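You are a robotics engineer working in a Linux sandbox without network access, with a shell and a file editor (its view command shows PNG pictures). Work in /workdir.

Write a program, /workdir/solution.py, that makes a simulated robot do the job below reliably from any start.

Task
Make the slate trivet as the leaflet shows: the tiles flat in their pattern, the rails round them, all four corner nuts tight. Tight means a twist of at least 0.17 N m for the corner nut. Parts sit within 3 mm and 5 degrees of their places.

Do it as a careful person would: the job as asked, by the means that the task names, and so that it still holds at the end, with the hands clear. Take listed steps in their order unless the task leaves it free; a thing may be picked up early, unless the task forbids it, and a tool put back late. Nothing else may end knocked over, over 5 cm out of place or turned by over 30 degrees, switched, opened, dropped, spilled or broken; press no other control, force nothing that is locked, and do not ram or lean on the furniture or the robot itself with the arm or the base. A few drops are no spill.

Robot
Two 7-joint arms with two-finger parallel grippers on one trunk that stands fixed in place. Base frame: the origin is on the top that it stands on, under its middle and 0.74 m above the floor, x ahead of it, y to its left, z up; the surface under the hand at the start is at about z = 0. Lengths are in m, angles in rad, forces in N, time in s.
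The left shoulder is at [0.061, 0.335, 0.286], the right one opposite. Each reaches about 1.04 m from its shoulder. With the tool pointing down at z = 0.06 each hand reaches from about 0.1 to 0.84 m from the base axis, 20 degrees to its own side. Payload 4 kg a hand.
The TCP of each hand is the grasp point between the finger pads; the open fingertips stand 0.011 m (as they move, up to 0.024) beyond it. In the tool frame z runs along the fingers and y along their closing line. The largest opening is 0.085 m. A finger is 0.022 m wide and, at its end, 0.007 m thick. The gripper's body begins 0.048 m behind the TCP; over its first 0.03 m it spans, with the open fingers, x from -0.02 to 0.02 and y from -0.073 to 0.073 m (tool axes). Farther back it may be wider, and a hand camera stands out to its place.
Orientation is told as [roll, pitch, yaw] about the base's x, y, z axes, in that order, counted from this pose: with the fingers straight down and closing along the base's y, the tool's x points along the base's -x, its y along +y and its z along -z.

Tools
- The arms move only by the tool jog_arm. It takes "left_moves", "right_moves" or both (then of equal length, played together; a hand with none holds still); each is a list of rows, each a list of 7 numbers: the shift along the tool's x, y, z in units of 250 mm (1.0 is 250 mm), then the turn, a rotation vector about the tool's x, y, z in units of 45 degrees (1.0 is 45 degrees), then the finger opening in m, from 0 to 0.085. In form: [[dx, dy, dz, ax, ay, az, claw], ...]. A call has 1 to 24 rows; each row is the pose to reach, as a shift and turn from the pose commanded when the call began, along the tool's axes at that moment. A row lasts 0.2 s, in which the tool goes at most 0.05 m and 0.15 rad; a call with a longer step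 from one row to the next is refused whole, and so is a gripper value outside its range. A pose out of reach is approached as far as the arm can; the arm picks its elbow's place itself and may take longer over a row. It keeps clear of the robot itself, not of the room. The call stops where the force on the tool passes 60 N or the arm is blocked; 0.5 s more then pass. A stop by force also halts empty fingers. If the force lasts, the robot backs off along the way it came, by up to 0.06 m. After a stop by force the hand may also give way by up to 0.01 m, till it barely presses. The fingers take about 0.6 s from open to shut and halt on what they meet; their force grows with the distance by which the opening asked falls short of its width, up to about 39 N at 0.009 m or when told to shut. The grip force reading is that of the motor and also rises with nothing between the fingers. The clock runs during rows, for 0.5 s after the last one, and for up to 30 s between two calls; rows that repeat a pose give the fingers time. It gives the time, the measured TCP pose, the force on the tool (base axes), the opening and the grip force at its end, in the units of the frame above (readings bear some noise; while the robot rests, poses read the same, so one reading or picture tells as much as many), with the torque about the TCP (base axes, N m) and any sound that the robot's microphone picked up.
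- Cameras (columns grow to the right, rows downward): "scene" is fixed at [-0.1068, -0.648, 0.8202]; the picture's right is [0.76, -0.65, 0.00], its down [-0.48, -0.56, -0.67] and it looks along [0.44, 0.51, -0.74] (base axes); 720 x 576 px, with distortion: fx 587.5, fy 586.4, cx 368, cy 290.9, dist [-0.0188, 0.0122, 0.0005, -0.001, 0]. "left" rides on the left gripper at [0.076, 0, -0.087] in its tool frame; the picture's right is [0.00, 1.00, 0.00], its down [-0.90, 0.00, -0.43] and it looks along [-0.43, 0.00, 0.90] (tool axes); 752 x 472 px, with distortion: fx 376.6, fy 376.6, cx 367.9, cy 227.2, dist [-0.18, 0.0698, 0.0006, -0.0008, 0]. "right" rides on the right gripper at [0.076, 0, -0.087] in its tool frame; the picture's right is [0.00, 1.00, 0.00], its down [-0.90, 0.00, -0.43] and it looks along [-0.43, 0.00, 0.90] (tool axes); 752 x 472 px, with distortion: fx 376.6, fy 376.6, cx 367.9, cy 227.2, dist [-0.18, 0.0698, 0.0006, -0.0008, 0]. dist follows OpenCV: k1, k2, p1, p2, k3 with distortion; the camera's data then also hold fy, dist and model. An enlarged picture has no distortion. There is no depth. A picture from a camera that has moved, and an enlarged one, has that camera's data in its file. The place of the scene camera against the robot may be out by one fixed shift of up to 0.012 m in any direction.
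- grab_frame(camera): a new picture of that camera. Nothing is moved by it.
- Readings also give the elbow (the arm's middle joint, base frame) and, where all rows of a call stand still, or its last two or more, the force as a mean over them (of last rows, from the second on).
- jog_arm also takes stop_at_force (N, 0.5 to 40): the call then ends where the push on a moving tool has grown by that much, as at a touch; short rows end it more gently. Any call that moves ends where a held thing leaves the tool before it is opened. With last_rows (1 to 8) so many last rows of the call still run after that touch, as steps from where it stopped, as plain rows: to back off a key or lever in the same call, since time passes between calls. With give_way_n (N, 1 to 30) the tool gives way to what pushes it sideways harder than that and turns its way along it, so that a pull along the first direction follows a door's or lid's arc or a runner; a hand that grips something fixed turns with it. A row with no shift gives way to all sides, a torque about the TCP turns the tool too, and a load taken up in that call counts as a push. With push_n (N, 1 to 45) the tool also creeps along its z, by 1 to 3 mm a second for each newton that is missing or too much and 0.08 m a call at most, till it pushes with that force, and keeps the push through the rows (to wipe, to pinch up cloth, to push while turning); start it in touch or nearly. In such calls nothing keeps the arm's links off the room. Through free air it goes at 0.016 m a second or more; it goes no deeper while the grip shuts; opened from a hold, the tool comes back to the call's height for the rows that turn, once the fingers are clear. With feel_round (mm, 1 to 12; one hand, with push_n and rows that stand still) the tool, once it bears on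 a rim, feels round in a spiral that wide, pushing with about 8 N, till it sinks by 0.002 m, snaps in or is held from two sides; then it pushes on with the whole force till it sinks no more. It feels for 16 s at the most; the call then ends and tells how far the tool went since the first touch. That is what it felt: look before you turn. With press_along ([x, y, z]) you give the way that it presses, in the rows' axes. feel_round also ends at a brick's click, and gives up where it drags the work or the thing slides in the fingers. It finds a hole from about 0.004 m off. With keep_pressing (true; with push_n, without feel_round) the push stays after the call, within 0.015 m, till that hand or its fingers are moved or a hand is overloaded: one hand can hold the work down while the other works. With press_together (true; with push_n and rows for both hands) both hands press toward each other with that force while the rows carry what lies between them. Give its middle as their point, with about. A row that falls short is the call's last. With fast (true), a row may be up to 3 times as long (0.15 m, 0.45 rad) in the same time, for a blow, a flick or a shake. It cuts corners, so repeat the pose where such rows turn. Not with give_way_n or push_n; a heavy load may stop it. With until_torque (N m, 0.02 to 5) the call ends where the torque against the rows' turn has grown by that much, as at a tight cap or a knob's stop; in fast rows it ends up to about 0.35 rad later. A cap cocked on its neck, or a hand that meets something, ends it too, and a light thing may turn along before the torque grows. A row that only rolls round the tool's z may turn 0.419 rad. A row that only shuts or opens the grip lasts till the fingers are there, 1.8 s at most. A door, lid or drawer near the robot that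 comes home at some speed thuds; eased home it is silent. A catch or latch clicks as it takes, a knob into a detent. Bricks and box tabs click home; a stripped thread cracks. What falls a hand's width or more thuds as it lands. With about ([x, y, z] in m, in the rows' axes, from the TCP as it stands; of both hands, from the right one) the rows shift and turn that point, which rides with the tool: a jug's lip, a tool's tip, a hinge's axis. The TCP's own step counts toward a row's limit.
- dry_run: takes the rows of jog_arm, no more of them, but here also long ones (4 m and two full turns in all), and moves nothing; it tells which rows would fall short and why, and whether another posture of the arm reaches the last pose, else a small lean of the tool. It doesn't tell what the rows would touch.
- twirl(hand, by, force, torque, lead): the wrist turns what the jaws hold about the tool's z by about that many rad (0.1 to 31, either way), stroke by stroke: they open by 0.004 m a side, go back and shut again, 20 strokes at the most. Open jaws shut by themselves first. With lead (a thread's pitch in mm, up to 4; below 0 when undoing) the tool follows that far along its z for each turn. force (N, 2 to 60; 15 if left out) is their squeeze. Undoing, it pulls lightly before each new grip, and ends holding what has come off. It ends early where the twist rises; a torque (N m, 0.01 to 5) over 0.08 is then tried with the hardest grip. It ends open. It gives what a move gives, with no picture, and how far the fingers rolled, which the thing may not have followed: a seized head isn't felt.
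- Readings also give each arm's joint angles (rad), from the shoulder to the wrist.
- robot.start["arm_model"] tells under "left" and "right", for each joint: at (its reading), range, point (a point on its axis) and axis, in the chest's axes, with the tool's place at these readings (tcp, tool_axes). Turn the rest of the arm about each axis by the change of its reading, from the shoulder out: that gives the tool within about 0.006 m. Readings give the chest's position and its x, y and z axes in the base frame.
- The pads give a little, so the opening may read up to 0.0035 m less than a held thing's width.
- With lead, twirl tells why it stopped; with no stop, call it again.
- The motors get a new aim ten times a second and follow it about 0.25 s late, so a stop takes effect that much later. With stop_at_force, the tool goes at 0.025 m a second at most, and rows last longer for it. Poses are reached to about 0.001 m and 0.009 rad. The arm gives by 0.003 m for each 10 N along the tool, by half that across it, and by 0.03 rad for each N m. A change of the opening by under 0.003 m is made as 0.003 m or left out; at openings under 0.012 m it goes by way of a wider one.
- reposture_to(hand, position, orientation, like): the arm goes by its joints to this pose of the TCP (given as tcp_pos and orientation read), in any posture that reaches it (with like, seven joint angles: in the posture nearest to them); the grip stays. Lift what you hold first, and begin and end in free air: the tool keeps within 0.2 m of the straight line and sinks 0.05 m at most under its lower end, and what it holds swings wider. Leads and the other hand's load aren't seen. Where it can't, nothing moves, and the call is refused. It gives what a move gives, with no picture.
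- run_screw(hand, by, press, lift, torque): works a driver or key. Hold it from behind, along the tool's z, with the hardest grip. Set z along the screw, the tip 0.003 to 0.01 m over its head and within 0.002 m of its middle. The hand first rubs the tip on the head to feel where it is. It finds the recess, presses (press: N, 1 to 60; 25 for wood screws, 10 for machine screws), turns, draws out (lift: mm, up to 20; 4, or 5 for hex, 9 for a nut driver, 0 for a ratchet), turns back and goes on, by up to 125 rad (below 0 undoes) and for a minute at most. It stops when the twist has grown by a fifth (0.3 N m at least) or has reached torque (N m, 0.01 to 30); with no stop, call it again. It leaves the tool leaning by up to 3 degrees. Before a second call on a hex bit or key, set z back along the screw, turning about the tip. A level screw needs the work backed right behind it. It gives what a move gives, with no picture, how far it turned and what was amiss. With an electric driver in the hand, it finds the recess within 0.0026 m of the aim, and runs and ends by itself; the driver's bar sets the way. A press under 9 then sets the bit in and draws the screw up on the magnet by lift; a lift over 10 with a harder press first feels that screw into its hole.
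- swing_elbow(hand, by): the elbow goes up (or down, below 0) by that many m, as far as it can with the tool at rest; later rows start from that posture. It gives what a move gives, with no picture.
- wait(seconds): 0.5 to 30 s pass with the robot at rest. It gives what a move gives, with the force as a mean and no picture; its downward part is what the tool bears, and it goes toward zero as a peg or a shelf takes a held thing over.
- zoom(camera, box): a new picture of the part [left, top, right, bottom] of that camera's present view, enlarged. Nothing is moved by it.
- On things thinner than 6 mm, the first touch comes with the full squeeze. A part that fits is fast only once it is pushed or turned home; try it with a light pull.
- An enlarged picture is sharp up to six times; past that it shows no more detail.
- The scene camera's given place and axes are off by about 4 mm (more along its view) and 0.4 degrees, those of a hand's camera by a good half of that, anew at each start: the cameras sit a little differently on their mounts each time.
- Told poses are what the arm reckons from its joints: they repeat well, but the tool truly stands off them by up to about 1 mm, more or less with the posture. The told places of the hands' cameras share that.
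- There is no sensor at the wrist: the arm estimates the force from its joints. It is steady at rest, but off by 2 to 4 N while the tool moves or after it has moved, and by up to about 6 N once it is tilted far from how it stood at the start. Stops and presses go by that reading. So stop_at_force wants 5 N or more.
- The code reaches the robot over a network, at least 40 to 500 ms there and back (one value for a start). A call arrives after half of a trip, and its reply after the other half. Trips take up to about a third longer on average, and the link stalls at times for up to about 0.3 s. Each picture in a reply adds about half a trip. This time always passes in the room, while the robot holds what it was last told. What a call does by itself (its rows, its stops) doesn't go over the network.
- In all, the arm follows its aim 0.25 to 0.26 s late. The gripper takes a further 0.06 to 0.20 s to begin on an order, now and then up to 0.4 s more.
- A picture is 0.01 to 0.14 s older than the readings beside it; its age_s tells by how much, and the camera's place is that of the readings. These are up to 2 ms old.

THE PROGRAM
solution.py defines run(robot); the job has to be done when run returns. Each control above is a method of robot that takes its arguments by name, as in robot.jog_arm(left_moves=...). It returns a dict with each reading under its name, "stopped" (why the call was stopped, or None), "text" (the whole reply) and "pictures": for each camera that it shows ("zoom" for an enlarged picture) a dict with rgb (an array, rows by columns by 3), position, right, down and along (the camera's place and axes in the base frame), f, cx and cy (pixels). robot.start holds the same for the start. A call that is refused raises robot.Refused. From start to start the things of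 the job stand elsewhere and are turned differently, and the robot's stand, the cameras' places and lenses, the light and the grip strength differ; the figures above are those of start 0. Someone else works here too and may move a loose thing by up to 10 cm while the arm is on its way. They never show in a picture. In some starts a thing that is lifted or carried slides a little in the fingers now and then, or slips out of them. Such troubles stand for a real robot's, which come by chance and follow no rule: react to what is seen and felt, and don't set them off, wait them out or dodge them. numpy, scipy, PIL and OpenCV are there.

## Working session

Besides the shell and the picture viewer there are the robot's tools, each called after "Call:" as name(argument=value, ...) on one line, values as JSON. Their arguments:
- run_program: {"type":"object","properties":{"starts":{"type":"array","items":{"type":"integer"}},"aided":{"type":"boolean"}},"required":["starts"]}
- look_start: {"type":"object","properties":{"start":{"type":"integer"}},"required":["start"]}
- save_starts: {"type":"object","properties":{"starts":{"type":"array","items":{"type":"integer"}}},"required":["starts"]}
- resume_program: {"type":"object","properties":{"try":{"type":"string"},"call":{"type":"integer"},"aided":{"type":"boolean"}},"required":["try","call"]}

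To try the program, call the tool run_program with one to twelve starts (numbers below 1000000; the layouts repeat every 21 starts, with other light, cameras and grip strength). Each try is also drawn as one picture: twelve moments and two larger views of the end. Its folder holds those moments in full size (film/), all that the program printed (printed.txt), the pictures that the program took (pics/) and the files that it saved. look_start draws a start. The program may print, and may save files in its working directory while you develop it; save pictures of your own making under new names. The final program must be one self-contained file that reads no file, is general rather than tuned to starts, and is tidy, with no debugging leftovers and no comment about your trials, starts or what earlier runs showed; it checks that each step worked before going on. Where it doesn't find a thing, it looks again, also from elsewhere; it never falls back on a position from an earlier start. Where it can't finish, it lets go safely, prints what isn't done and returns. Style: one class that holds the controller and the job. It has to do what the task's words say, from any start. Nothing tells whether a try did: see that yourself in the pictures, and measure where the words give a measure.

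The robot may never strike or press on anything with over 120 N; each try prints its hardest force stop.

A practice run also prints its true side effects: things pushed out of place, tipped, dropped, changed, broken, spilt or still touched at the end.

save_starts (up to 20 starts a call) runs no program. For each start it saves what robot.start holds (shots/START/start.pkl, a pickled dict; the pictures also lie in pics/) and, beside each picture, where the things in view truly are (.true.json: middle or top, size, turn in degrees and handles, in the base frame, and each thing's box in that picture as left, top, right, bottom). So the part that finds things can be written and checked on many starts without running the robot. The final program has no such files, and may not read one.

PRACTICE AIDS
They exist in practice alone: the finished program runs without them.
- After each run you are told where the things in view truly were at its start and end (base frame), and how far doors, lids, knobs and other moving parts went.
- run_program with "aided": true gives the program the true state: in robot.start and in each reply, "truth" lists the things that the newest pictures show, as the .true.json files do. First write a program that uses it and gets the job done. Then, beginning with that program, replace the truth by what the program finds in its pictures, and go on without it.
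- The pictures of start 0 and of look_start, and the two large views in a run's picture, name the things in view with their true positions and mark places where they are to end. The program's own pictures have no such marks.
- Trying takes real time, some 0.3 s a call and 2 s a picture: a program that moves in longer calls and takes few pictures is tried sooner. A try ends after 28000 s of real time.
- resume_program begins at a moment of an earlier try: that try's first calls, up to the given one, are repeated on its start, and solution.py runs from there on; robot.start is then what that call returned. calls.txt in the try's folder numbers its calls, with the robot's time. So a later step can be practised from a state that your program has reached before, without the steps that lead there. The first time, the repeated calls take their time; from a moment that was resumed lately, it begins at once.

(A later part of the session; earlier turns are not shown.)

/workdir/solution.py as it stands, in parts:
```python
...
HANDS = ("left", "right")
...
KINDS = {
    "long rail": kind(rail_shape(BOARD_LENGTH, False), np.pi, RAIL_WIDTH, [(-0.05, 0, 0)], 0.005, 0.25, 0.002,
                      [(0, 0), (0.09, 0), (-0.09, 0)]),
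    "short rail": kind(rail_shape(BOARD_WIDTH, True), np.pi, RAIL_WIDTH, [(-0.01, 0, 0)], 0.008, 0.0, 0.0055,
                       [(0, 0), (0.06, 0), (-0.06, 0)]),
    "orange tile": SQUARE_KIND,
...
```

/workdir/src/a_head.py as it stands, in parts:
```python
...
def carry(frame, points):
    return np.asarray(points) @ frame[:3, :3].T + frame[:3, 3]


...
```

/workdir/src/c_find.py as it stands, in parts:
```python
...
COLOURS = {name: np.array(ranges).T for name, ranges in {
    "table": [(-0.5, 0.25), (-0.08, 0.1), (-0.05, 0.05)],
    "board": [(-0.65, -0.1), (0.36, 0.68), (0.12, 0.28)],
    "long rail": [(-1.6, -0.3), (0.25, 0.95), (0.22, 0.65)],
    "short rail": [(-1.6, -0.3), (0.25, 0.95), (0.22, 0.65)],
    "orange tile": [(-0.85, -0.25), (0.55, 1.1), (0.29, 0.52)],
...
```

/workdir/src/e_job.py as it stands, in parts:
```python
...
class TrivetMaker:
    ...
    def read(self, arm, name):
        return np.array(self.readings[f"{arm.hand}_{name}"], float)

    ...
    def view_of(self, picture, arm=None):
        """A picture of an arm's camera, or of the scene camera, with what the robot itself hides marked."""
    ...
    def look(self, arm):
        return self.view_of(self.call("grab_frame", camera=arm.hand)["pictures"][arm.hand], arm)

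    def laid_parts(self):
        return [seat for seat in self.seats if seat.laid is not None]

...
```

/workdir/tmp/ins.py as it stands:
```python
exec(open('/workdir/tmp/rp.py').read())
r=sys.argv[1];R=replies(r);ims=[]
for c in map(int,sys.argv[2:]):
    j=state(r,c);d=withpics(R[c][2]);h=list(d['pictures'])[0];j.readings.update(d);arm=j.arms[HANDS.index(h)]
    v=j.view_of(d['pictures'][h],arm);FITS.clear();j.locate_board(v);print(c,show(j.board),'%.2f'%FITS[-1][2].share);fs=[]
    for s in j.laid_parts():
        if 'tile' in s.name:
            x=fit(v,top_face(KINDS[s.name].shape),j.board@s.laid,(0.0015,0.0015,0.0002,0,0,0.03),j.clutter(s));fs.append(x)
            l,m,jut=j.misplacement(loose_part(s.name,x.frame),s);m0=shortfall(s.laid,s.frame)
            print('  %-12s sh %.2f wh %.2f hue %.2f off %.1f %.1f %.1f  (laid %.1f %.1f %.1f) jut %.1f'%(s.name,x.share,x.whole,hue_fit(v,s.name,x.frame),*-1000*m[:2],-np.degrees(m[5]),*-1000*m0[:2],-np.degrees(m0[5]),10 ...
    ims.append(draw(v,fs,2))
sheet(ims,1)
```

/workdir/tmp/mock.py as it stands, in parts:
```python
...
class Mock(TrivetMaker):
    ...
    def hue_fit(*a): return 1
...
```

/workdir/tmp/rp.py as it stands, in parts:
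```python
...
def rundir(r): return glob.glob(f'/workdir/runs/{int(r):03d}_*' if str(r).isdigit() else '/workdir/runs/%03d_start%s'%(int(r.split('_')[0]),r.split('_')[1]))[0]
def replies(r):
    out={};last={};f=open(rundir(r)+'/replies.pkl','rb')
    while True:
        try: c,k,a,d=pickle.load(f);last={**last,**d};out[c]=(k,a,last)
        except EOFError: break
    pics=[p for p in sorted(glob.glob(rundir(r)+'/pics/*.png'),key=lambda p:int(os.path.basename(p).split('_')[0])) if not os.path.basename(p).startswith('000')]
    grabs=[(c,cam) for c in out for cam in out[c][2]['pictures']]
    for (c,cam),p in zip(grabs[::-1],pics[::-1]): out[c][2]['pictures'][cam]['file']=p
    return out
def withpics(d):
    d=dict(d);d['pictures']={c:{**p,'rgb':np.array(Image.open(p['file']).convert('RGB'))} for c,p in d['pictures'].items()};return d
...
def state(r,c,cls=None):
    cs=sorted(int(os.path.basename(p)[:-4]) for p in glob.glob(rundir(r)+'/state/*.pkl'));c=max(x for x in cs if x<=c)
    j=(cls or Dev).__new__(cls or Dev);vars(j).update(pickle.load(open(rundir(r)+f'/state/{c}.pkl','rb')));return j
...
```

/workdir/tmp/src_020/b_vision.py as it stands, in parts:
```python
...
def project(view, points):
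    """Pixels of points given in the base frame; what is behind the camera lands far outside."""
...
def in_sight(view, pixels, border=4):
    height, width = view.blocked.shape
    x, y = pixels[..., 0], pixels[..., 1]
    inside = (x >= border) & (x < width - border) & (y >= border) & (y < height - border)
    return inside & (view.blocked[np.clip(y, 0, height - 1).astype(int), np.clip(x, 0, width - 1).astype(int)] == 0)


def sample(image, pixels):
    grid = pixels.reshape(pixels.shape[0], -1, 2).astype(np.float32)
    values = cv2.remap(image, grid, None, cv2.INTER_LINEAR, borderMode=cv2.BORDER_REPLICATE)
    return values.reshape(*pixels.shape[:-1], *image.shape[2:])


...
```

```bash
cd /workdir; python tmp/ins.py 20_3 472; python tmp/ins.py 20_6 462
```

```text
472 [437.5 22.9 19.7 | 0.13 0.07 89.62] 0.94
  orange tile  sh 1.00 wh 0.69 hue 1.00 off 1.9 0.6 -0.3  (laid 0.3 -0.0 -0.8) jut -75.6
  orange tile  sh 1.00 wh 1.00 hue 1.00 off 0.0 0.1 -0.6  (laid -0.2 -0.2 -0.6) jut -77.5
  green tile   sh 1.00 wh 0.91 hue 1.00 off 0.4 0.7 0.1  (laid 0.1 0.4 -0.0) jut -42.0
  green tile   sh 1.00 wh 0.72 hue 1.00 off 1.2 1.9 -0.7  (laid 1.4 1.3 -0.1) jut -43.7
  beige tile   sh 1.00 wh 1.00 hue 1.00 off 0.2 -0.1 -0.0  (laid 0.3 -0.1 -0.2) jut -42.0
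  beige tile   sh 1.00 wh 0.68 hue 1.00 off -0.1 -1.1 -0.2  (laid 0.4 -0.4 -0.1) jut -42.1
  beige tile   sh 1.00 wh 0.68 hue 1.00 off 0.5 -0.5 -0.3  (laid -0.2 0.1 -0.3) jut -42.6
  beige tile   sh 1.00 wh 1.00 hue 1.00 off 1.0 0.5 0.1  (laid -0.1 -0.5 0.1) jut -43.1
  black tile   sh 1.00 wh 0.50 hue 1.00 off -0.1 -0.3 -0.5  (laid 0.6 -1.2 -0.2) jut -0.5
  black tile   sh 1.00 wh 0.76 hue 1.00 off -0.5 -0.4 0.4  (laid -0.6 -0.1 0.4) jut -0.0
  grey tile    sh 1.00 wh 0.62 hue 1.00 off 1.0 -0.2 -0.2  (laid 0.7 -0.6 -0.4) jut 0.4
  grey tile    sh 1.00 wh 1.00 hue 1.00 off -0.5 -0.1 -0.1  (laid -0.6 0.0 -0.3) jut -0.2
462 [447.9 21.0 19.4 | 0.12 0.17 88.60] 0.95
  orange tile  sh 0.97 wh 1.00 hue 0.37 off 0.7 0.2 -0.6  (laid 0.3 0.1 -1.2) jut -76.8
  orange tile  sh 1.00 wh 1.00 hue 0.60 off -0.1 0.4 -0.2  (laid 0.1 0.2 -0.2) jut -77.4
  green tile   sh 1.00 wh 1.00 hue 1.00 off -0.4 0.5 -0.9  (laid -0.3 0.1 -0.6) jut -42.9
  green tile   sh 1.00 wh 1.00 hue 1.00 off -0.0 0.3 -0.6  (laid -0.1 -0.1 -0.3) jut -42.4
  beige tile   sh 1.00 wh 1.00 hue 0.35 off 0.3 -0.3 -0.4  (laid 0.3 -0.3 -0.5) jut -41.8
  beige tile   sh 1.00 wh 0.62 hue 0.86 off -1.1 -0.6 -0.3  (laid -0.0 -0.1 -0.1) jut -43.0
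  beige tile   sh 0.91 wh 0.89 hue 1.00 off 0.6 -0.5 -0.1  (laid 0.5 -0.4 0.1) jut -42.8
  beige tile   sh 1.00 wh 0.65 hue 1.00 off -0.6 -0.1 -0.6  (laid 0.0 0.4 -0.5) jut -41.2
  black tile   sh 0.78 wh 0.53 hue 1.00 off 2.0 -1.2 1.8  (laid 1.6 -0.2 1.7) jut 2.3
  black tile   sh 1.00 wh 0.59 hue 1.00 off -1.2 -0.4 -0.5  (laid -0.9 0.2 -0.9) jut 0.8
  grey tile    sh 1.00 wh 0.29 hue 1.00 off 0.5 0.1 -0.4  (laid 0.3 0.3 -0.3) jut 0.0
  grey tile    sh 1.00 wh 0.53 hue 1.00 off 0.3 0.6 1.1  (laid -0.8 0.1 2.2) jut -0.3
```

View /workdir/tmp/a.png

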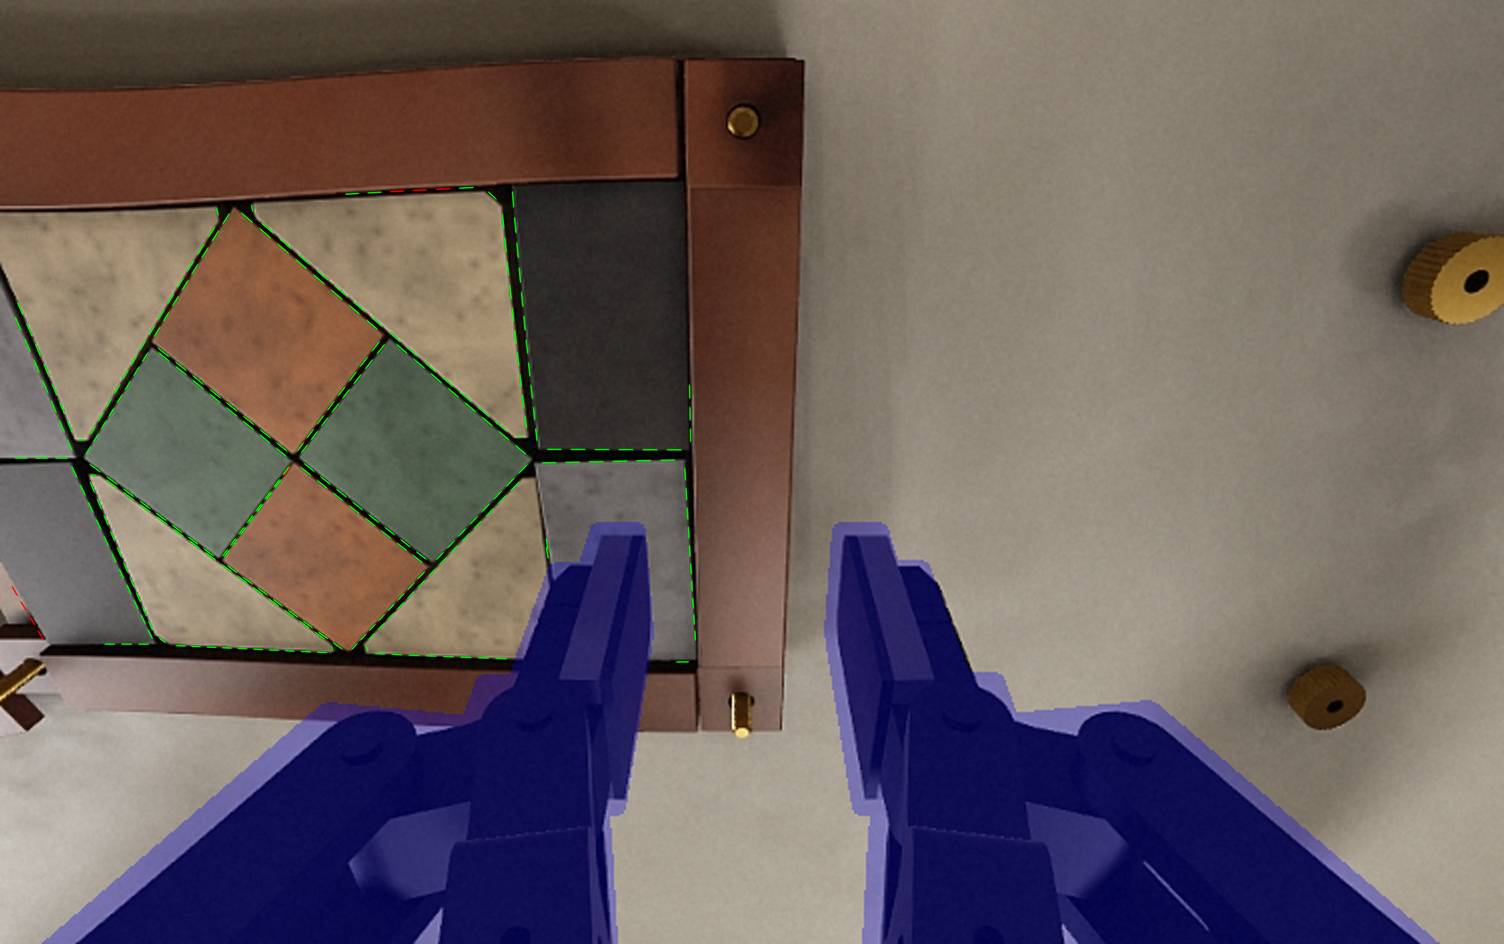

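```bash
cd /workdir; cat > tmp/hue.py <<'E'
exec(open('/workdir/tmp/rp.py').read())
for r in sys.argv[1:]:
    R=replies(r);acc={}
    cs=sorted(int(os.path.basename(p)[:-4]) for p in glob.glob(rundir(r)+'/state/*.pkl'))
    for c in cs:
        if c not in R or R[c][0]!='grab_frame': continue
        j=state(r,c);d=withpics(R[c][2]);h=list(d['pictures'])[0];arm=j.arms[HANDS.index(h)];j.readings.update(d);v=j.view_of(d['pictures'][h],arm)
        things=[(s.name,j.board@s.laid) for s in j.laid_parts()]+[(p.name,p.frame) for p in j.loose]
        for n,f in things:
            m=KINDS[n].shape;px=project(v,carry(f,np.c_[.5*m.outline,np.full(len(m.outline),m.top)]))
            if in_sight(v,px).all() and np.linalg.norm(f[:3,3]-v.frame[:3,3])<.24:
                acc.setdefault((n,h),[]).append(np.r_[np.median(sample(v.tones,px[None])[0],0)-v.tint,hue_fit(v,n,f)])
        if len(j.laid_parts())<9:
            px=project(v,carry(j.board,[(x,y,0) for x in (-.09,.09) for y in (-.03,.03)]))
            for p in px[in_sight(v,px)]: acc.setdefault(('board',h),[]).append(np.r_[sample(v.tones,p[None,None])[0,0]-v.tint,1])
    print(r,[a.tint for a in j.arms])
    for k in sorted(acc):
        a=np.array(acc[k]);print('  %-12s %-5s %3d'%(*k,len(a)),'R/B',np.percentile(a[:,1],[3,50,97]).round(2),'R/G',np.percentile(a[:,2],[3,50,97]).round(2),'hue',np.percentile(a[:,3],[3,20]).round(2),COLOURS[k[0]][:,1:].T.ravel())
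E
python tmp/hue.py 20_3 20_6 17
```

```text
20_3 [array([5.0925, 0.1823, 0.0634], dtype=float32), array([5.0925, 0.197 , 0.0698], dtype=float32)]
  beige tile   left   32 R/B [0.12 0.18 0.24] R/G [0.04 0.06 0.09] hue [0.63 0.98] [0.14 0.31 0.02 0.13]
  beige tile   right  27 R/B [0.15 0.19 0.24] R/G [0.05 0.07 0.08] hue [0.97 1.  ] [0.14 0.31 0.02 0.13]
  black tile   left    4 R/B [-0.03 -0.02 -0.01] R/G [0.   0.01 0.01] hue [0.99 1.  ] [-0.15  0.08 -0.05  0.07]
  black tile   right  10 R/B [-0.04 -0.03 -0.01] R/G [-0.    0.01  0.02] hue [1. 1.] [-0.15  0.08 -0.05  0.07]
  board        left   37 R/B [0.19 0.41 0.58] R/G [0.07 0.17 0.23] hue [1. 1.] [0.36 0.68 0.12 0.28]
  board        right  30 R/B [0.24 0.39 0.61] R/G [0.11 0.16 0.24] hue [1. 1.] [0.36 0.68 0.12 0.28]
  green tile   left   32 R/B [-0.11 -0.08 -0.06] R/G [-0.22 -0.19 -0.15] hue [1. 1.] [-0.2   0.05 -0.35 -0.11]
  green tile   right  22 R/B [-0.1  -0.08 -0.06] R/G [-0.22 -0.2  -0.16] hue [1. 1.] [-0.2   0.05 -0.35 -0.11]
  grey tile    right  11 R/B [-0.08 -0.07 -0.06] R/G [-0.01 -0.01 -0.  ] hue [0.92 0.98] [-0.18  -0.045 -0.05   0.03 ]
  long rail    left    6 R/B [0.27 0.71 0.72] R/G [0.22 0.47 0.49] hue [0.74 0.84] [0.25 0.95 0.22 0.65]
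  long rail    right   9 R/B [0.24 0.54 0.66] R/G [0.2  0.37 0.44] hue [0.34 0.41] [0.25 0.95 0.22 0.65]
  nut          left    6 R/B [0.87 1.   1.06] R/G [0.18 0.24 0.32] hue [1. 1.] [ 0.3   1.5  -0.05  0.38]
  nut          right  11 R/B [0.83 0.98 1.09] R/G [0.16 0.31 0.37] hue [0.87 0.99] [ 0.3   1.5  -0.05  0.38]
  orange tile  left   33 R/B [0.41 0.65 0.81] R/G [0.26 0.35 0.41] hue [0.   0.85] [0.55 1.1  0.29 0.52]
  orange tile  right  25 R/B [0.49 0.65 0.74] R/G [0.29 0.35 0.38] hue [0.46 0.99] [0.55 1.1  0.29 0.52]
  short rail   right   9 R/B [0.38 0.44 0.7 ] R/G [0.28 0.33 0.46] hue [0.57 0.59] [0.25 0.95 0.22 0.65]
20_6 [array([4.9394, 0.1466, 0.0598], dtype=float32), array([4.9273, 0.2541, 0.129 ], dtype=float32)]
  beige tile   left   34 R/B [0.12 0.2  0.23] R/G [0.04 0.07 0.08] hue [0.71 0.93] [0.14 0.31 0.02 0.13]
  beige tile   right  15 R/B [0.17 0.2  0.21] R/G [0.06 0.07 0.07] hue [1. 1.] [0.14 0.31 0.02 0.13]
  black tile   left    7 R/B [-0.05 -0.04 -0.03] R/G [-0.02 -0.    0.01] hue [0.96 1.  ] [-0.15  0.08 -0.05  0.07]
  black tile   right   7 R/B [-0.09 -0.08 -0.05] R/G [-0.02 -0.01  0.01] hue [0.94 0.97] [-0.15  0.08 -0.05  0.07]
  board        left   23 R/B [0.22 0.44 0.55] R/G [0.09 0.18 0.24] hue [1. 1.] [0.36 0.68 0.12 0.28]
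  board        right  24 R/B [0.21 0.45 0.58] R/G [0.08 0.18 0.24] hue [1. 1.] [0.36 0.68 0.12 0.28]
  green tile   left   28 R/B [-0.13 -0.1  -0.08] R/G [-0.24 -0.2  -0.15] hue [1. 1.] [-0.2   0.05 -0.35 -0.11]
  green tile   right  22 R/B [-0.12 -0.11 -0.09] R/G [-0.26 -0.23 -0.18] hue [1. 1.] [-0.2   0.05 -0.35 -0.11]
  grey tile    left   11 R/B [-0.09 -0.08 -0.07] R/G [-0.02 -0.02 -0.01] hue [0.99 1.  ] [-0.18  -0.045 -0.05   0.03 ]
  long rail    left    8 R/B [0.29 0.7  0.73] R/G [0.22 0.46 0.49] hue [0.72 1.  ] [0.25 0.95 0.22 0.65]
  long rail    right   1 R/B [0.71 0.71 0.71] R/G [0.46 0.46 0.46] hue [1. 1.] [0.25 0.95 0.22 0.65]
  nut          left    5 R/B [1.   1.05 1.08] R/G [0.22 0.32 0.34] hue [0.94 0.97] [ 0.3   1.5  -0.05  0.38]
  nut          right   3 R/B [0.9  0.99 0.99] R/G [0.19 0.23 0.23] hue [1. 1.] [ 0.3   1.5  -0.05  0.38]
  orange tile  left   35 R/B [0.47 0.63 0.84] R/G [0.28 0.35 0.41] hue [0.35 0.55] [0.55 1.1  0.29 0.52]
  orange tile  right  23 R/B [0.57 0.78 0.84] R/G [0.32 0.38 0.41] hue [0.9 1. ] [0.55 1.1  0.29 0.52]
  short rail   left    7 R/B [0.42 0.53 0.61] R/G [0.31 0.37 0.41] hue [0.73 0.92] [0.25 0.95 0.22 0.65]
  short rail   right   6 R/B [0.64 0.68 0.69] R/G [0.45 0.47 0.48] hue [0.99 1.  ] [0.25 0.95 0.22 0.65]
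17 [array([5.2614, 0.2364, 0.1001], dtype=float32), array([4.9708, 0.2034, 0.077 ], dtype=float32)]
  beige tile   left   31 R/B [0.16 0.19 0.23] R/G [0.05 0.07 0.08] hue [0.93 1.  ] [0.14 0.31 0.02 0.13]
  beige tile   right  14 R/B [0.2  0.21 0.25] R/G [0.07 0.07 0.09] hue [0.99 1.  ] [0.14 0.31 0.02 0.13]
  black tile   left    8 R/B [-0.08 -0.05 -0.01] R/G [-0.02 -0.01  0.  ] hue [1. 1.] [-0.15  0.08 -0.05  0.07]
  black tile   right   4 R/B [-0.06 -0.05 -0.03] R/G [-0.01 -0.01 -0.01] hue [1. 1.] [-0.15  0.08 -0.05  0.07]
  board        left   43 R/B [0.23 0.46 0.6 ] R/G [0.08 0.18 0.24] hue [1. 1.] [0.36 0.68 0.12 0.28]
  board        right   5 R/B [0.23 0.33 0.44] R/G [0.1  0.15 0.2 ] hue [1. 1.] [0.36 0.68 0.12 0.28]
  green tile   left   40 R/B [-0.11 -0.1  -0.08] R/G [-0.25 -0.2  -0.16] hue [1. 1.] [-0.2   0.05 -0.35 -0.11]
  green tile   right  12 R/B [-0.11 -0.1  -0.09] R/G [-0.25 -0.24 -0.23] hue [1. 1.] [-0.2   0.05 -0.35 -0.11]
  grey tile    left    7 R/B [-0.09 -0.08 -0.07] R/G [-0.03 -0.02 -0.01] hue [0.89 1.  ] [-0.18  -0.045 -0.05   0.03 ]
  long rail    left    7 R/B [0.32 0.59 0.72] R/G [0.24 0.41 0.46] hue [0.66 0.92] [0.25 0.95 0.22 0.65]
  long rail    right   2 R/B [0.63 0.66 0.7 ] R/G [0.42 0.43 0.45] hue [1. 1.] [0.25 0.95 0.22 0.65]
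  nut          left    1 R/B [0.79 0.79 0.79] R/G [0.14 0.14 0.14] hue [1. 1.] [ 0.3   1.5  -0.05  0.38]
  orange tile  left   39 R/B [0.44 0.66 0.87] R/G [0.27 0.35 0.42] hue [0.16 0.75] [0.55 1.1  0.29 0.52]
  orange tile  right  16 R/B [0.59 0.82 0.84] R/G [0.33 0.39 0.4 ] hue [0.87 1.  ] [0.55 1.1  0.29 0.52]
  short rail   left    8 R/B [0.32 0.42 0.57] R/G [0.24 0.31 0.39] hue [0.59 0.61] [0.25 0.95 0.22 0.65]
  short rail   right   3 R/B [0.74 0.74 0.76] R/G [0.49 0.49 0.49] hue [1. 1.] [0.25 0.95 0.22 0.65]
```

```bash
cd /workdir; ls; wc -l src/*.py; cat build.sh; cat src/a_head.py
```

```text
build.sh
lib0.py
lib1.py
lib2.py
pics
runs
shots
solution.py
src
start0
tmp
   355 src/a_head.py
   198 src/b_vision.py
   212 src/c_find.py
   159 src/d_arm.py
   987 src/e_job.py
  1911 total
#!/bin/bash
# usage: build.sh [extra dev file]
cd /workdir
python - "$@" <<'P'
import glob,sys
parts=[open(f).read().rstrip('\n') for f in sorted(glob.glob('src/[a-e]_*.py'))]+[open(f).read().rstrip('\n') for f in sys.argv[1:]]
open('solution.py','w').write('\n\n\n'.join(parts)+'\n')
P
python -c "import ast;ast.parse(open('solution.py').read())" && wc -l solution.py
"""Assemble the slate trivet of the leaflet with two arms and their hand cameras."""
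import itertools
from types import SimpleNamespace as Item

import cv2
import numpy as np
from scipy import ndimage
from scipy.linalg import eigvalsh
from scipy.optimize import least_squares
from scipy.spatial import Delaunay
from scipy.spatial.distance import cdist
from scipy.spatial.transform import Rotation

HANDS = ("left", "right")
TURN = 2 * np.pi

# The kit (m). Board axes: x along its length, origin in the middle of its top.
BOARD_LENGTH, BOARD_WIDTH, BOARD_HEIGHT, SLAB_HEIGHT = 0.276, 0.192, 0.020, 0.0163
FIELD_X, FIELD_Y = 0.112, 0.070
STUD_X, STUD_Y, STUD_HEIGHT, STUD_RADIUS = 0.125, 0.083, 0.029, 0.003
TILE_HEIGHT, TILE_INSET = 0.012, 0.0007
RAIL_WIDTH, RAIL_HEIGHT, LAP_LENGTH, HOLE_RADIUS = 0.026, 0.016, 0.0265, 0.0037
NUT_RADIUS, NUT_HEIGHT, NUT_COLLAR, THREAD_LENGTH, THREAD_PITCH = 0.0127, 0.014, 0.004, 0.006, 0.001
BEVEL = 0.00015
PAGE_WIDTH, PAGE_HEIGHT, PAGE_LEAN, STAND_DEPTH = 0.420, 0.306, 0.51, 0.2
PAGE_DRAWINGS = list(itertools.product((-0.134, 0, 0.134), (0.046, 0.131, 0.218)))

# The robot (m, rad).
WIDE_OPEN, DRAG_OPENING, PUSH_OPENING, FINGER_HALF, HAND_LENGTH = 0.085, 0.014, 0.03, 0.011, 0.310
ROW_SHIFT, ROW_TURN, ROW_ROLL, MOST_ROWS = 0.04, 0.13, 0.41, 24
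ROW_UNITS = np.repeat([0.25, np.pi / 4], 3)
TOOL_DOWN = np.diag([-1.0, 1.0, -1.0, 1.0])
TRAVEL_HEIGHT = 0.062


# ---------------------------------------------------------------- poses

def pose(x=0.0, y=0.0, z=0.0, yaw=0.0):
    c, s = np.cos(yaw), np.sin(yaw)
    return np.array([[c, -s, 0, x], [s, c, 0, y], [0, 0, 1, z], [0, 0, 0, 1.0]])


def screw(six):
    """The pose with this shift and rotation vector."""
    out = np.eye(4)
    out[:3, :3] = Rotation.from_rotvec(six[3:]).as_matrix()
    out[:3, 3] = six[:3]
    return out


def unscrew(frame):
    return np.r_[frame[:3, 3], Rotation.from_matrix(frame[:3, :3]).as_rotvec()]


def inverse(frame):
    out = np.eye(4)
    out[:3, :3] = frame[:3, :3].T
    out[:3, 3] = -frame[:3, :3].T @ frame[:3, 3]
    return out


def carry(frame, points):
    return np.asarray(points) @ frame[:3, :3].T + frame[:3, 3]


def heading(frame):
    return np.arctan2(frame[1, 0], frame[0, 0])


def wrap(angle, period=TURN):
    return (angle + period / 2) % period - period / 2


def unit(vectors):
    return vectors / np.maximum(np.linalg.norm(vectors, axis=-1, keepdims=True), 1e-12)


def levelled(frame, z=None):
    return pose(frame[0, 3], frame[1, 3], frame[2, 3] if z is None else z, heading(frame))


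def raised(frame, by):
    return pose(z=by) @ frame


def tilted(angle):
    """A tool that points down, tipped about its closing line toward its camera's side."""
    return TOOL_DOWN @ screw([0, 0, 0, 0, angle, 0])


def slope(frame):
    """Angle between a frame's z axis and the vertical line."""
    return np.arccos(min(1.0, abs(frame[2, 2])))


# ---------------------------------------------------------------- shapes

EDGE, LINE, RIM = 0, 1, 2
UP, DOWN = np.array([0, 0, 1.0]), np.array([0, 0, -1.0])


def rectangle(x0, x1, y0, y1):
    return np.array([[x0, y0], [x1, y0], [x1, y1], [x0, y1]], float)


def circle(x, y, radius, corners):
    angles = np.arange(corners) * TURN / corners
    return np.c_[x + radius * np.cos(angles), y + radius * np.sin(angles)]


def prism(outline, bottom, top):
    """A convex solid over a counter-clockwise outline, with its bounding planes."""
    along = unit(np.roll(outline, -1, 0) - outline)
    outward = np.c_[along[:, 1], -along[:, 0], np.zeros(len(along))]
    normals = np.vstack([outward, [0, 0, 1], [0, 0, -1]])
    offsets = np.r_[(outward[:, :2] * outline).sum(1), top, -bottom]
    corners = np.vstack([np.c_[outline, np.full(len(outline), z)] for z in (bottom, top)])
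    return Item(outline=outline, bottom=bottom, top=top, normals=normals, offsets=offsets, corners=corners)


def placed(solid, frame):
    normals = solid.normals @ frame[:3, :3].T
    return Item(normals=normals, offsets=solid.offsets + normals @ frame[:3, 3], corners=carry(frame, solid.corners))


def outside(solid, points):
    """How far points are outside a convex solid at least (below 0 inside)."""
    return (points @ solid.normals.T - solid.offsets).max(-1)


def hides(solid, points, eye, grow=0.0):
    """Which lines of sight from the points to the eye pass through the solid."""
    near = points @ solid.normals.T - solid.offsets - grow
    far = solid.normals @ eye - solid.offsets - grow
    crossing = near / np.where(np.abs(near - far) < 1e-12, 1e-12, near - far)
    enter = np.where((near > 0) & (far <= 0), crossing, 0).max(1)
    leave = np.where((near <= 0) & (far > 0), crossing, 1).min(1)
    return (enter < leave) & ~((near > 0) & (far > 0)).any(1)


def gaps(solids, others, shifts=np.zeros((1, 3))):
    """The least gap between solids and others for each shift (below 0 if they overlap); headroom counts fourfold."""
    least, reach = np.full(len(shifts), 0.05), np.abs(shifts).max() * 1.5 + 0.05
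    for solid, other in itertools.product(solids, others):
        normals = np.vstack([other.normals, -solid.normals])
        normals = normals * np.where(np.abs(normals[:, 2:]) > 0.99, 4, 1)
        apart = (solid.corners @ normals.T).min(0) - (other.corners @ normals.T).max(0)
        if apart.max() < reach:
            least = np.minimum(least, (apart + shifts @ normals.T).max(1))
    return least


def free_ways(solid, others, shifts):
    """Along which shifts a solid slides without running into others."""
    free = np.ones(len(shifts), bool)
    for other in others:
        allowed = min(0.0, gaps([solid], [other])[0]) - 0.0002
        for share in (0.03, 0.1, 0.2, 0.35, 0.5, 0.65, 0.8, 1.0):
            free &= gaps([solid], [other], share * shifts) > allowed
    return free


def level_grid(reach, step):
    steps = np.arange(-round(reach / step), round(reach / step) + 1) * step
    return np.dstack(np.meshgrid(steps, steps, [0.0])).reshape(-1, 3)


def strokes(a, b, spacing, face, other, role, trim=0.0012):
    """Short pieces of the edge a-b between two faces: middle, direction, half length, normals, role."""
    a, b = np.array([a, b], float) - BEVEL * (face + other) * (role == EDGE)
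    length = np.linalg.norm(b - a)
    trim = min(trim, 0.15 * length)
    count = max(1, int(round((length - 2 * trim) / spacing)))
    half = (length - 2 * trim) / count / 2
    along = (b - a) / length
    return [np.r_[a + along * (trim + (2 * k + 1) * half), along, half, face, other, role] for k in range(count)]


def shape(solids, spacing, extra=(), uprights=True):
    """Solids together with the pieces of their edges that lie on the outside."""
    rows = []
    for solid in solids:
        count = len(solid.outline)
        own = []
        for k in range(count):
            a, b, side = solid.outline[k], solid.outline[(k + 1) % count], solid.normals[k]
            own += strokes([*a, solid.top], [*b, solid.top], spacing, UP, side, EDGE)
            own += strokes([*a, solid.bottom], [*b, solid.bottom], spacing, DOWN, side, EDGE)
            if uprights:
                own += strokes([*b, solid.bottom], [*b, solid.top], 0.02, solid.normals[(k + 1) % count], side, EDGE)
        rows += [row for row in own if all(outside(other, row[:3]) > 2 * BEVEL for other in solids if other is not solid)]
    widest = max(solids, key=lambda solid: np.ptp(solid.outline[:, 0]))
    return Item(solids=solids, edges=np.array(rows + list(extra)), outline=widest.outline, top=solids[-1].top,
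                body=prism(widest.outline, solids[0].bottom, solids[-1].top))


def joined(pieces):
    """One model out of several, each given with its pose."""
    edges, solids = [], []
    for model, frame in pieces:
        rows = model.edges.copy()
        rows[:, :3] = carry(frame, rows[:, :3])
        for first in (3, 7, 10):
            rows[:, first:first + 3] = rows[:, first:first + 3] @ frame[:3, :3].T
        edges.append(rows)
        solids += [placed(solid, frame) for solid in model.solids]
    return Item(edges=np.vstack(edges), solids=solids)


def top_face(model):
    """The edges round a model's top, which is all that shows of a tile between its neighbours."""
    ring = np.c_[model.outline, np.full(len(model.outline), model.top)]
    rows = [row for a, b in zip(ring, np.roll(ring, -1, 0)) for row in strokes(a, b, 0.006, UP, UP, RIM)]
    return Item(solids=[], edges=np.array(rows))


def rim(x, y, z, radius):
    ring = circle(x, y, radius / np.cos(np.pi / 12), 12)
    return [row for a, b in zip(ring, np.roll(ring, -1, 0)) for row in strokes([*a, z], [*b, z], 1, UP, UP, RIM, 0.0003)]


def rail_shape(length, lap_on_top):
    half, side, middle = length / 2, RAIL_WIDTH / 2, length / 2 - LAP_LENGTH
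    low, high = (0, RAIL_HEIGHT / 2), (RAIL_HEIGHT / 2, RAIL_HEIGHT)
    whole, inner = rectangle(-half, half, -side, side), rectangle(-middle, middle, -side, side)
    solids = [prism(inner if lap_on_top else whole, *low), prism(whole if lap_on_top else inner, *high)]
    top = RAIL_HEIGHT if lap_on_top else RAIL_HEIGHT / 2
    return shape(solids, 0.007, rim(half - side, 0, top, HOLE_RADIUS) + rim(side - half, 0, top, HOLE_RADIUS))


def board_shape():
    a, h = FIELD_Y, FIELD_Y / 2
    lines = [((a, 0), (h, h)), ((h, h), (0, a)), ((0, a), (-h, h)), ((-h, h), (-a, 0)), ((0, 0), (h, h)),
             ((0, 0), (-h, h)), ((a, 0), (a, a)), ((a, 0), (a, -a)), ((a, 0), (FIELD_X, 0))]
    marks = [row for sign in (1, -1) for p, q in np.array(lines) * sign
             for row in strokes([*p, 0], [*q, 0], 0.007, UP, UP, LINE, 0.004)]
    slab = prism(rectangle(-BOARD_LENGTH / 2, BOARD_LENGTH / 2, -BOARD_WIDTH / 2, BOARD_WIDTH / 2), -SLAB_HEIGHT, 0)
    return shape([slab], 0.010, marks)


def page_shape():
    xs, ys = np.linspace(-0.201, 0.201, 4), np.linspace(0.007, 0.2735, 4)
    lines = [((x, ys[0]), (x, ys[-1])) for x in xs] + [((xs[0], y), (xs[-1], y)) for y in ys]
    return Item(solids=[], edges=np.array([row for p, q in lines for row in strokes([*p, 0], [*q, 0], 0.02, UP, UP, LINE)]))


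SQUARE_HALF = FIELD_Y / np.sqrt(8) - TILE_INSET
END_HALF_X, END_HALF_Y = (FIELD_X - FIELD_Y) / 2 - TILE_INSET, FIELD_Y / 2 - TILE_INSET
CORNER_LEG, CORNER_CLIP = FIELD_Y - TILE_INSET * (2 + np.sqrt(2)), 0.004
CORNER_MIDDLE = CORNER_LEG / 3
CORNER_OUTLINE = np.array([[CORNER_CLIP, 0], [CORNER_LEG - CORNER_CLIP, 0], [CORNER_LEG - CORNER_CLIP, CORNER_CLIP],
                           [CORNER_CLIP, CORNER_LEG - CORNER_CLIP], [0, CORNER_LEG - CORNER_CLIP],
                           [0, CORNER_CLIP]]) - CORNER_MIDDLE
SQUARE = shape([prism(rectangle(-SQUARE_HALF, SQUARE_HALF, -SQUARE_HALF, SQUARE_HALF), 0, TILE_HEIGHT)], 0.006)
END = shape([prism(rectangle(-END_HALF_X, END_HALF_X, -END_HALF_Y, END_HALF_Y), 0, TILE_HEIGHT)], 0.006)
CORNER = shape([prism(CORNER_OUTLINE, 0, TILE_HEIGHT)], 0.006)
NUT = shape([prism(circle(0, 0, NUT_RADIUS, 24), NUT_COLLAR, NUT_HEIGHT)], 1, rim(0, 0, NUT_HEIGHT, 0.0034), uprights=False)
BOARD, PAGE = board_shape(), page_shape()
STUDS = [prism(circle(x, y, STUD_RADIUS, 8), 0, STUD_HEIGHT) for x in (STUD_X, -STUD_X) for y in (STUD_Y, -STUD_Y)]
PAGE_MOUNTING = screw([0, 0, 0.003, np.pi / 2 - PAGE_LEAN, 0, 0])
PAGE_TOP = PAGE_HEIGHT * PAGE_MOUNTING[1:3, 1]
LEAFLET = placed(prism(np.array([[0, 0], [STAND_DEPTH, 0], PAGE_TOP + (0.004, 0), PAGE_TOP]),
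                       -PAGE_WIDTH / 2, PAGE_WIDTH / 2), np.eye(4)[[2, 0, 1, 3]])
WALL = prism(rectangle(-3, 3, 0, 1), -1, 3)


def kind(model, period, width, grips, tips=0.002, tilt=0.5, release=0.0005, touches=((0, 0),)):
    """A kind of part.

    period: the turn after which it looks the same (0 for a round one); width: the opening that holds it;
    grips: x, y and yaw of the fingers on it; tips: their height over its bottom; tilt: how far the tool may lean
    when it lays the part; release: how high over its seat it is let go; touches: where fingertips can drag it.
    """
    return Item(shape=model, period=period, width=width, grips=grips, tips=tips, tilt=tilt, release=release,
                touches=touches)


# A rail is held so that the camera looks down on the hole at one end.
CORNER_GRIP = (CORNER_LEG + CORNER_CLIP) / 4 - CORNER_MIDDLE
SQUARE_KIND = kind(SQUARE, np.pi / 2, 2 * SQUARE_HALF, [(0, 0, 0)])
END_KIND = kind(END, np.pi, 2 * END_HALF_X, [(0, 0, np.pi / 2)])
KINDS = {
    "long rail": kind(rail_shape(BOARD_LENGTH, False), np.pi, RAIL_WIDTH, [(-0.05, 0, 0)], 0.005, 0.25, 0.002,
                      [(0, 0), (0.09, 0), (-0.09, 0)]),
    "short rail": kind(rail_shape(BOARD_WIDTH, True), np.pi, RAIL_WIDTH, [(-0.01, 0, 0)], 0.008, 0.0, 0.0055,
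                       [(0, 0), (0.06, 0), (-0.06, 0)]),
    "orange tile": SQUARE_KIND,
    "green tile": SQUARE_KIND,
    "beige tile": kind(CORNER, TURN, (CORNER_LEG - CORNER_CLIP) / np.sqrt(2),
                       [(CORNER_GRIP, CORNER_GRIP, yaw) for yaw in (0.75 * np.pi, -0.25 * np.pi)],
                       touches=[(-0.0025, -0.0025)]),
    "grey tile": END_KIND,
    "black tile": END_KIND,
    "nut": kind(NUT, 0.0, 0.024, [(0, 0, 0)], tilt=0.0, release=THREAD_LENGTH),
}


def leaflet_steps():
    """The leaflet's steps in their order, each with the seats of its parts in board axes."""
    corner, half = FIELD_Y - TILE_INSET - CORNER_MIDDLE, FIELD_Y / 2
    # End tiles keep clear of the short rails, and the first of a pair goes against the long rail to leave room.
    end, snug = (FIELD_X + FIELD_Y) / 2 - 0.0005, half + 0.001
    steps = [[("long rail", pose(0, STUD_Y))],
             [("orange tile", pose(0, half, 0, np.pi / 4))],
             [("green tile", pose(half, 0, 0, np.pi / 4))],
             [("beige tile", pose(corner, corner, 0, np.pi)), ("beige tile", pose(corner, -corner, 0, np.pi / 2))],
             [("black tile", pose(end, snug))],
             [("grey tile", pose(end, -half))],
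             [("short rail", pose(STUD_X, 0, 0, np.pi / 2))],
             [("nut", pose(STUD_X, y, RAIL_HEIGHT)) for y in (STUD_Y, -STUD_Y)]]
    return [[Item(name=name, frame=pose(yaw=turn) @ frame, laid=None, done=False, rounds=0)
             for turn in (0, np.pi) for name, frame in step] for step in steps]


def loose_part(name, frame):
    """A part that lies about, how far away it was last seen from, and how often it has been slid."""
    return Item(name=name, frame=frame, distance=np.inf, slides=0)


def body(name, frame):
    return placed(KINDS[name].shape.body, frame)


def nearest_turn(name, frame, reference):
    """Of a part's poses that look the same, the one that is turned most like the reference."""
    period, turn = KINDS[name].period, heading(inverse(frame) @ reference)
    return frame @ pose(yaw=turn - wrap(turn, period) if period else turn)


def ways_to_hold(name, most_tilt):
    """Tool poses in a part's axes: one row for each way to hold it, with all its turns that look the same."""
    sort = KINDS[name]
    turns = np.arange(0, TURN - 0.01, sort.period or TURN / 10)
    return np.array([[pose(yaw=turn) @ pose(x, y, sort.tips, yaw)
                      @ pose(-FINGER_HALF * np.sin(tilt), 0, FINGER_HALF * abs(np.sin(tilt)))
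                      @ tilted(tilt) @ pose(z=-tip_length(sort.width)) for turn in turns]
                     for x, y, yaw in sort.grips for tilt in (0, 0.25, -0.25, 0.5, -0.5, 0.8, -0.8)
                     if abs(tilt) <= most_tilt])


def tip_length(opening):
    """How far the fingertips stand beyond the TCP: they swing on links."""
    return 0.0243 - 0.0574 * (1 - np.sqrt(1 - (opening / 0.1148 - 0.1) ** 2))


def finger_solids(tool, opening):
    """Pad and holder of each finger."""
    tip, solids = tip_length(opening), []
    for sign in (1, -1):
        for half, inner, outer, front in ((FINGER_HALF, 0, 0.007, tip), (0.0072, 0.007, 0.0132, tip - 0.006)):
            y0, y1 = sorted((sign * (opening / 2 + inner), sign * (opening / 2 + outer)))
            solids.append(placed(prism(rectangle(-half, half, y0, y1), tip - 0.038, front), tool))
    return solids
```

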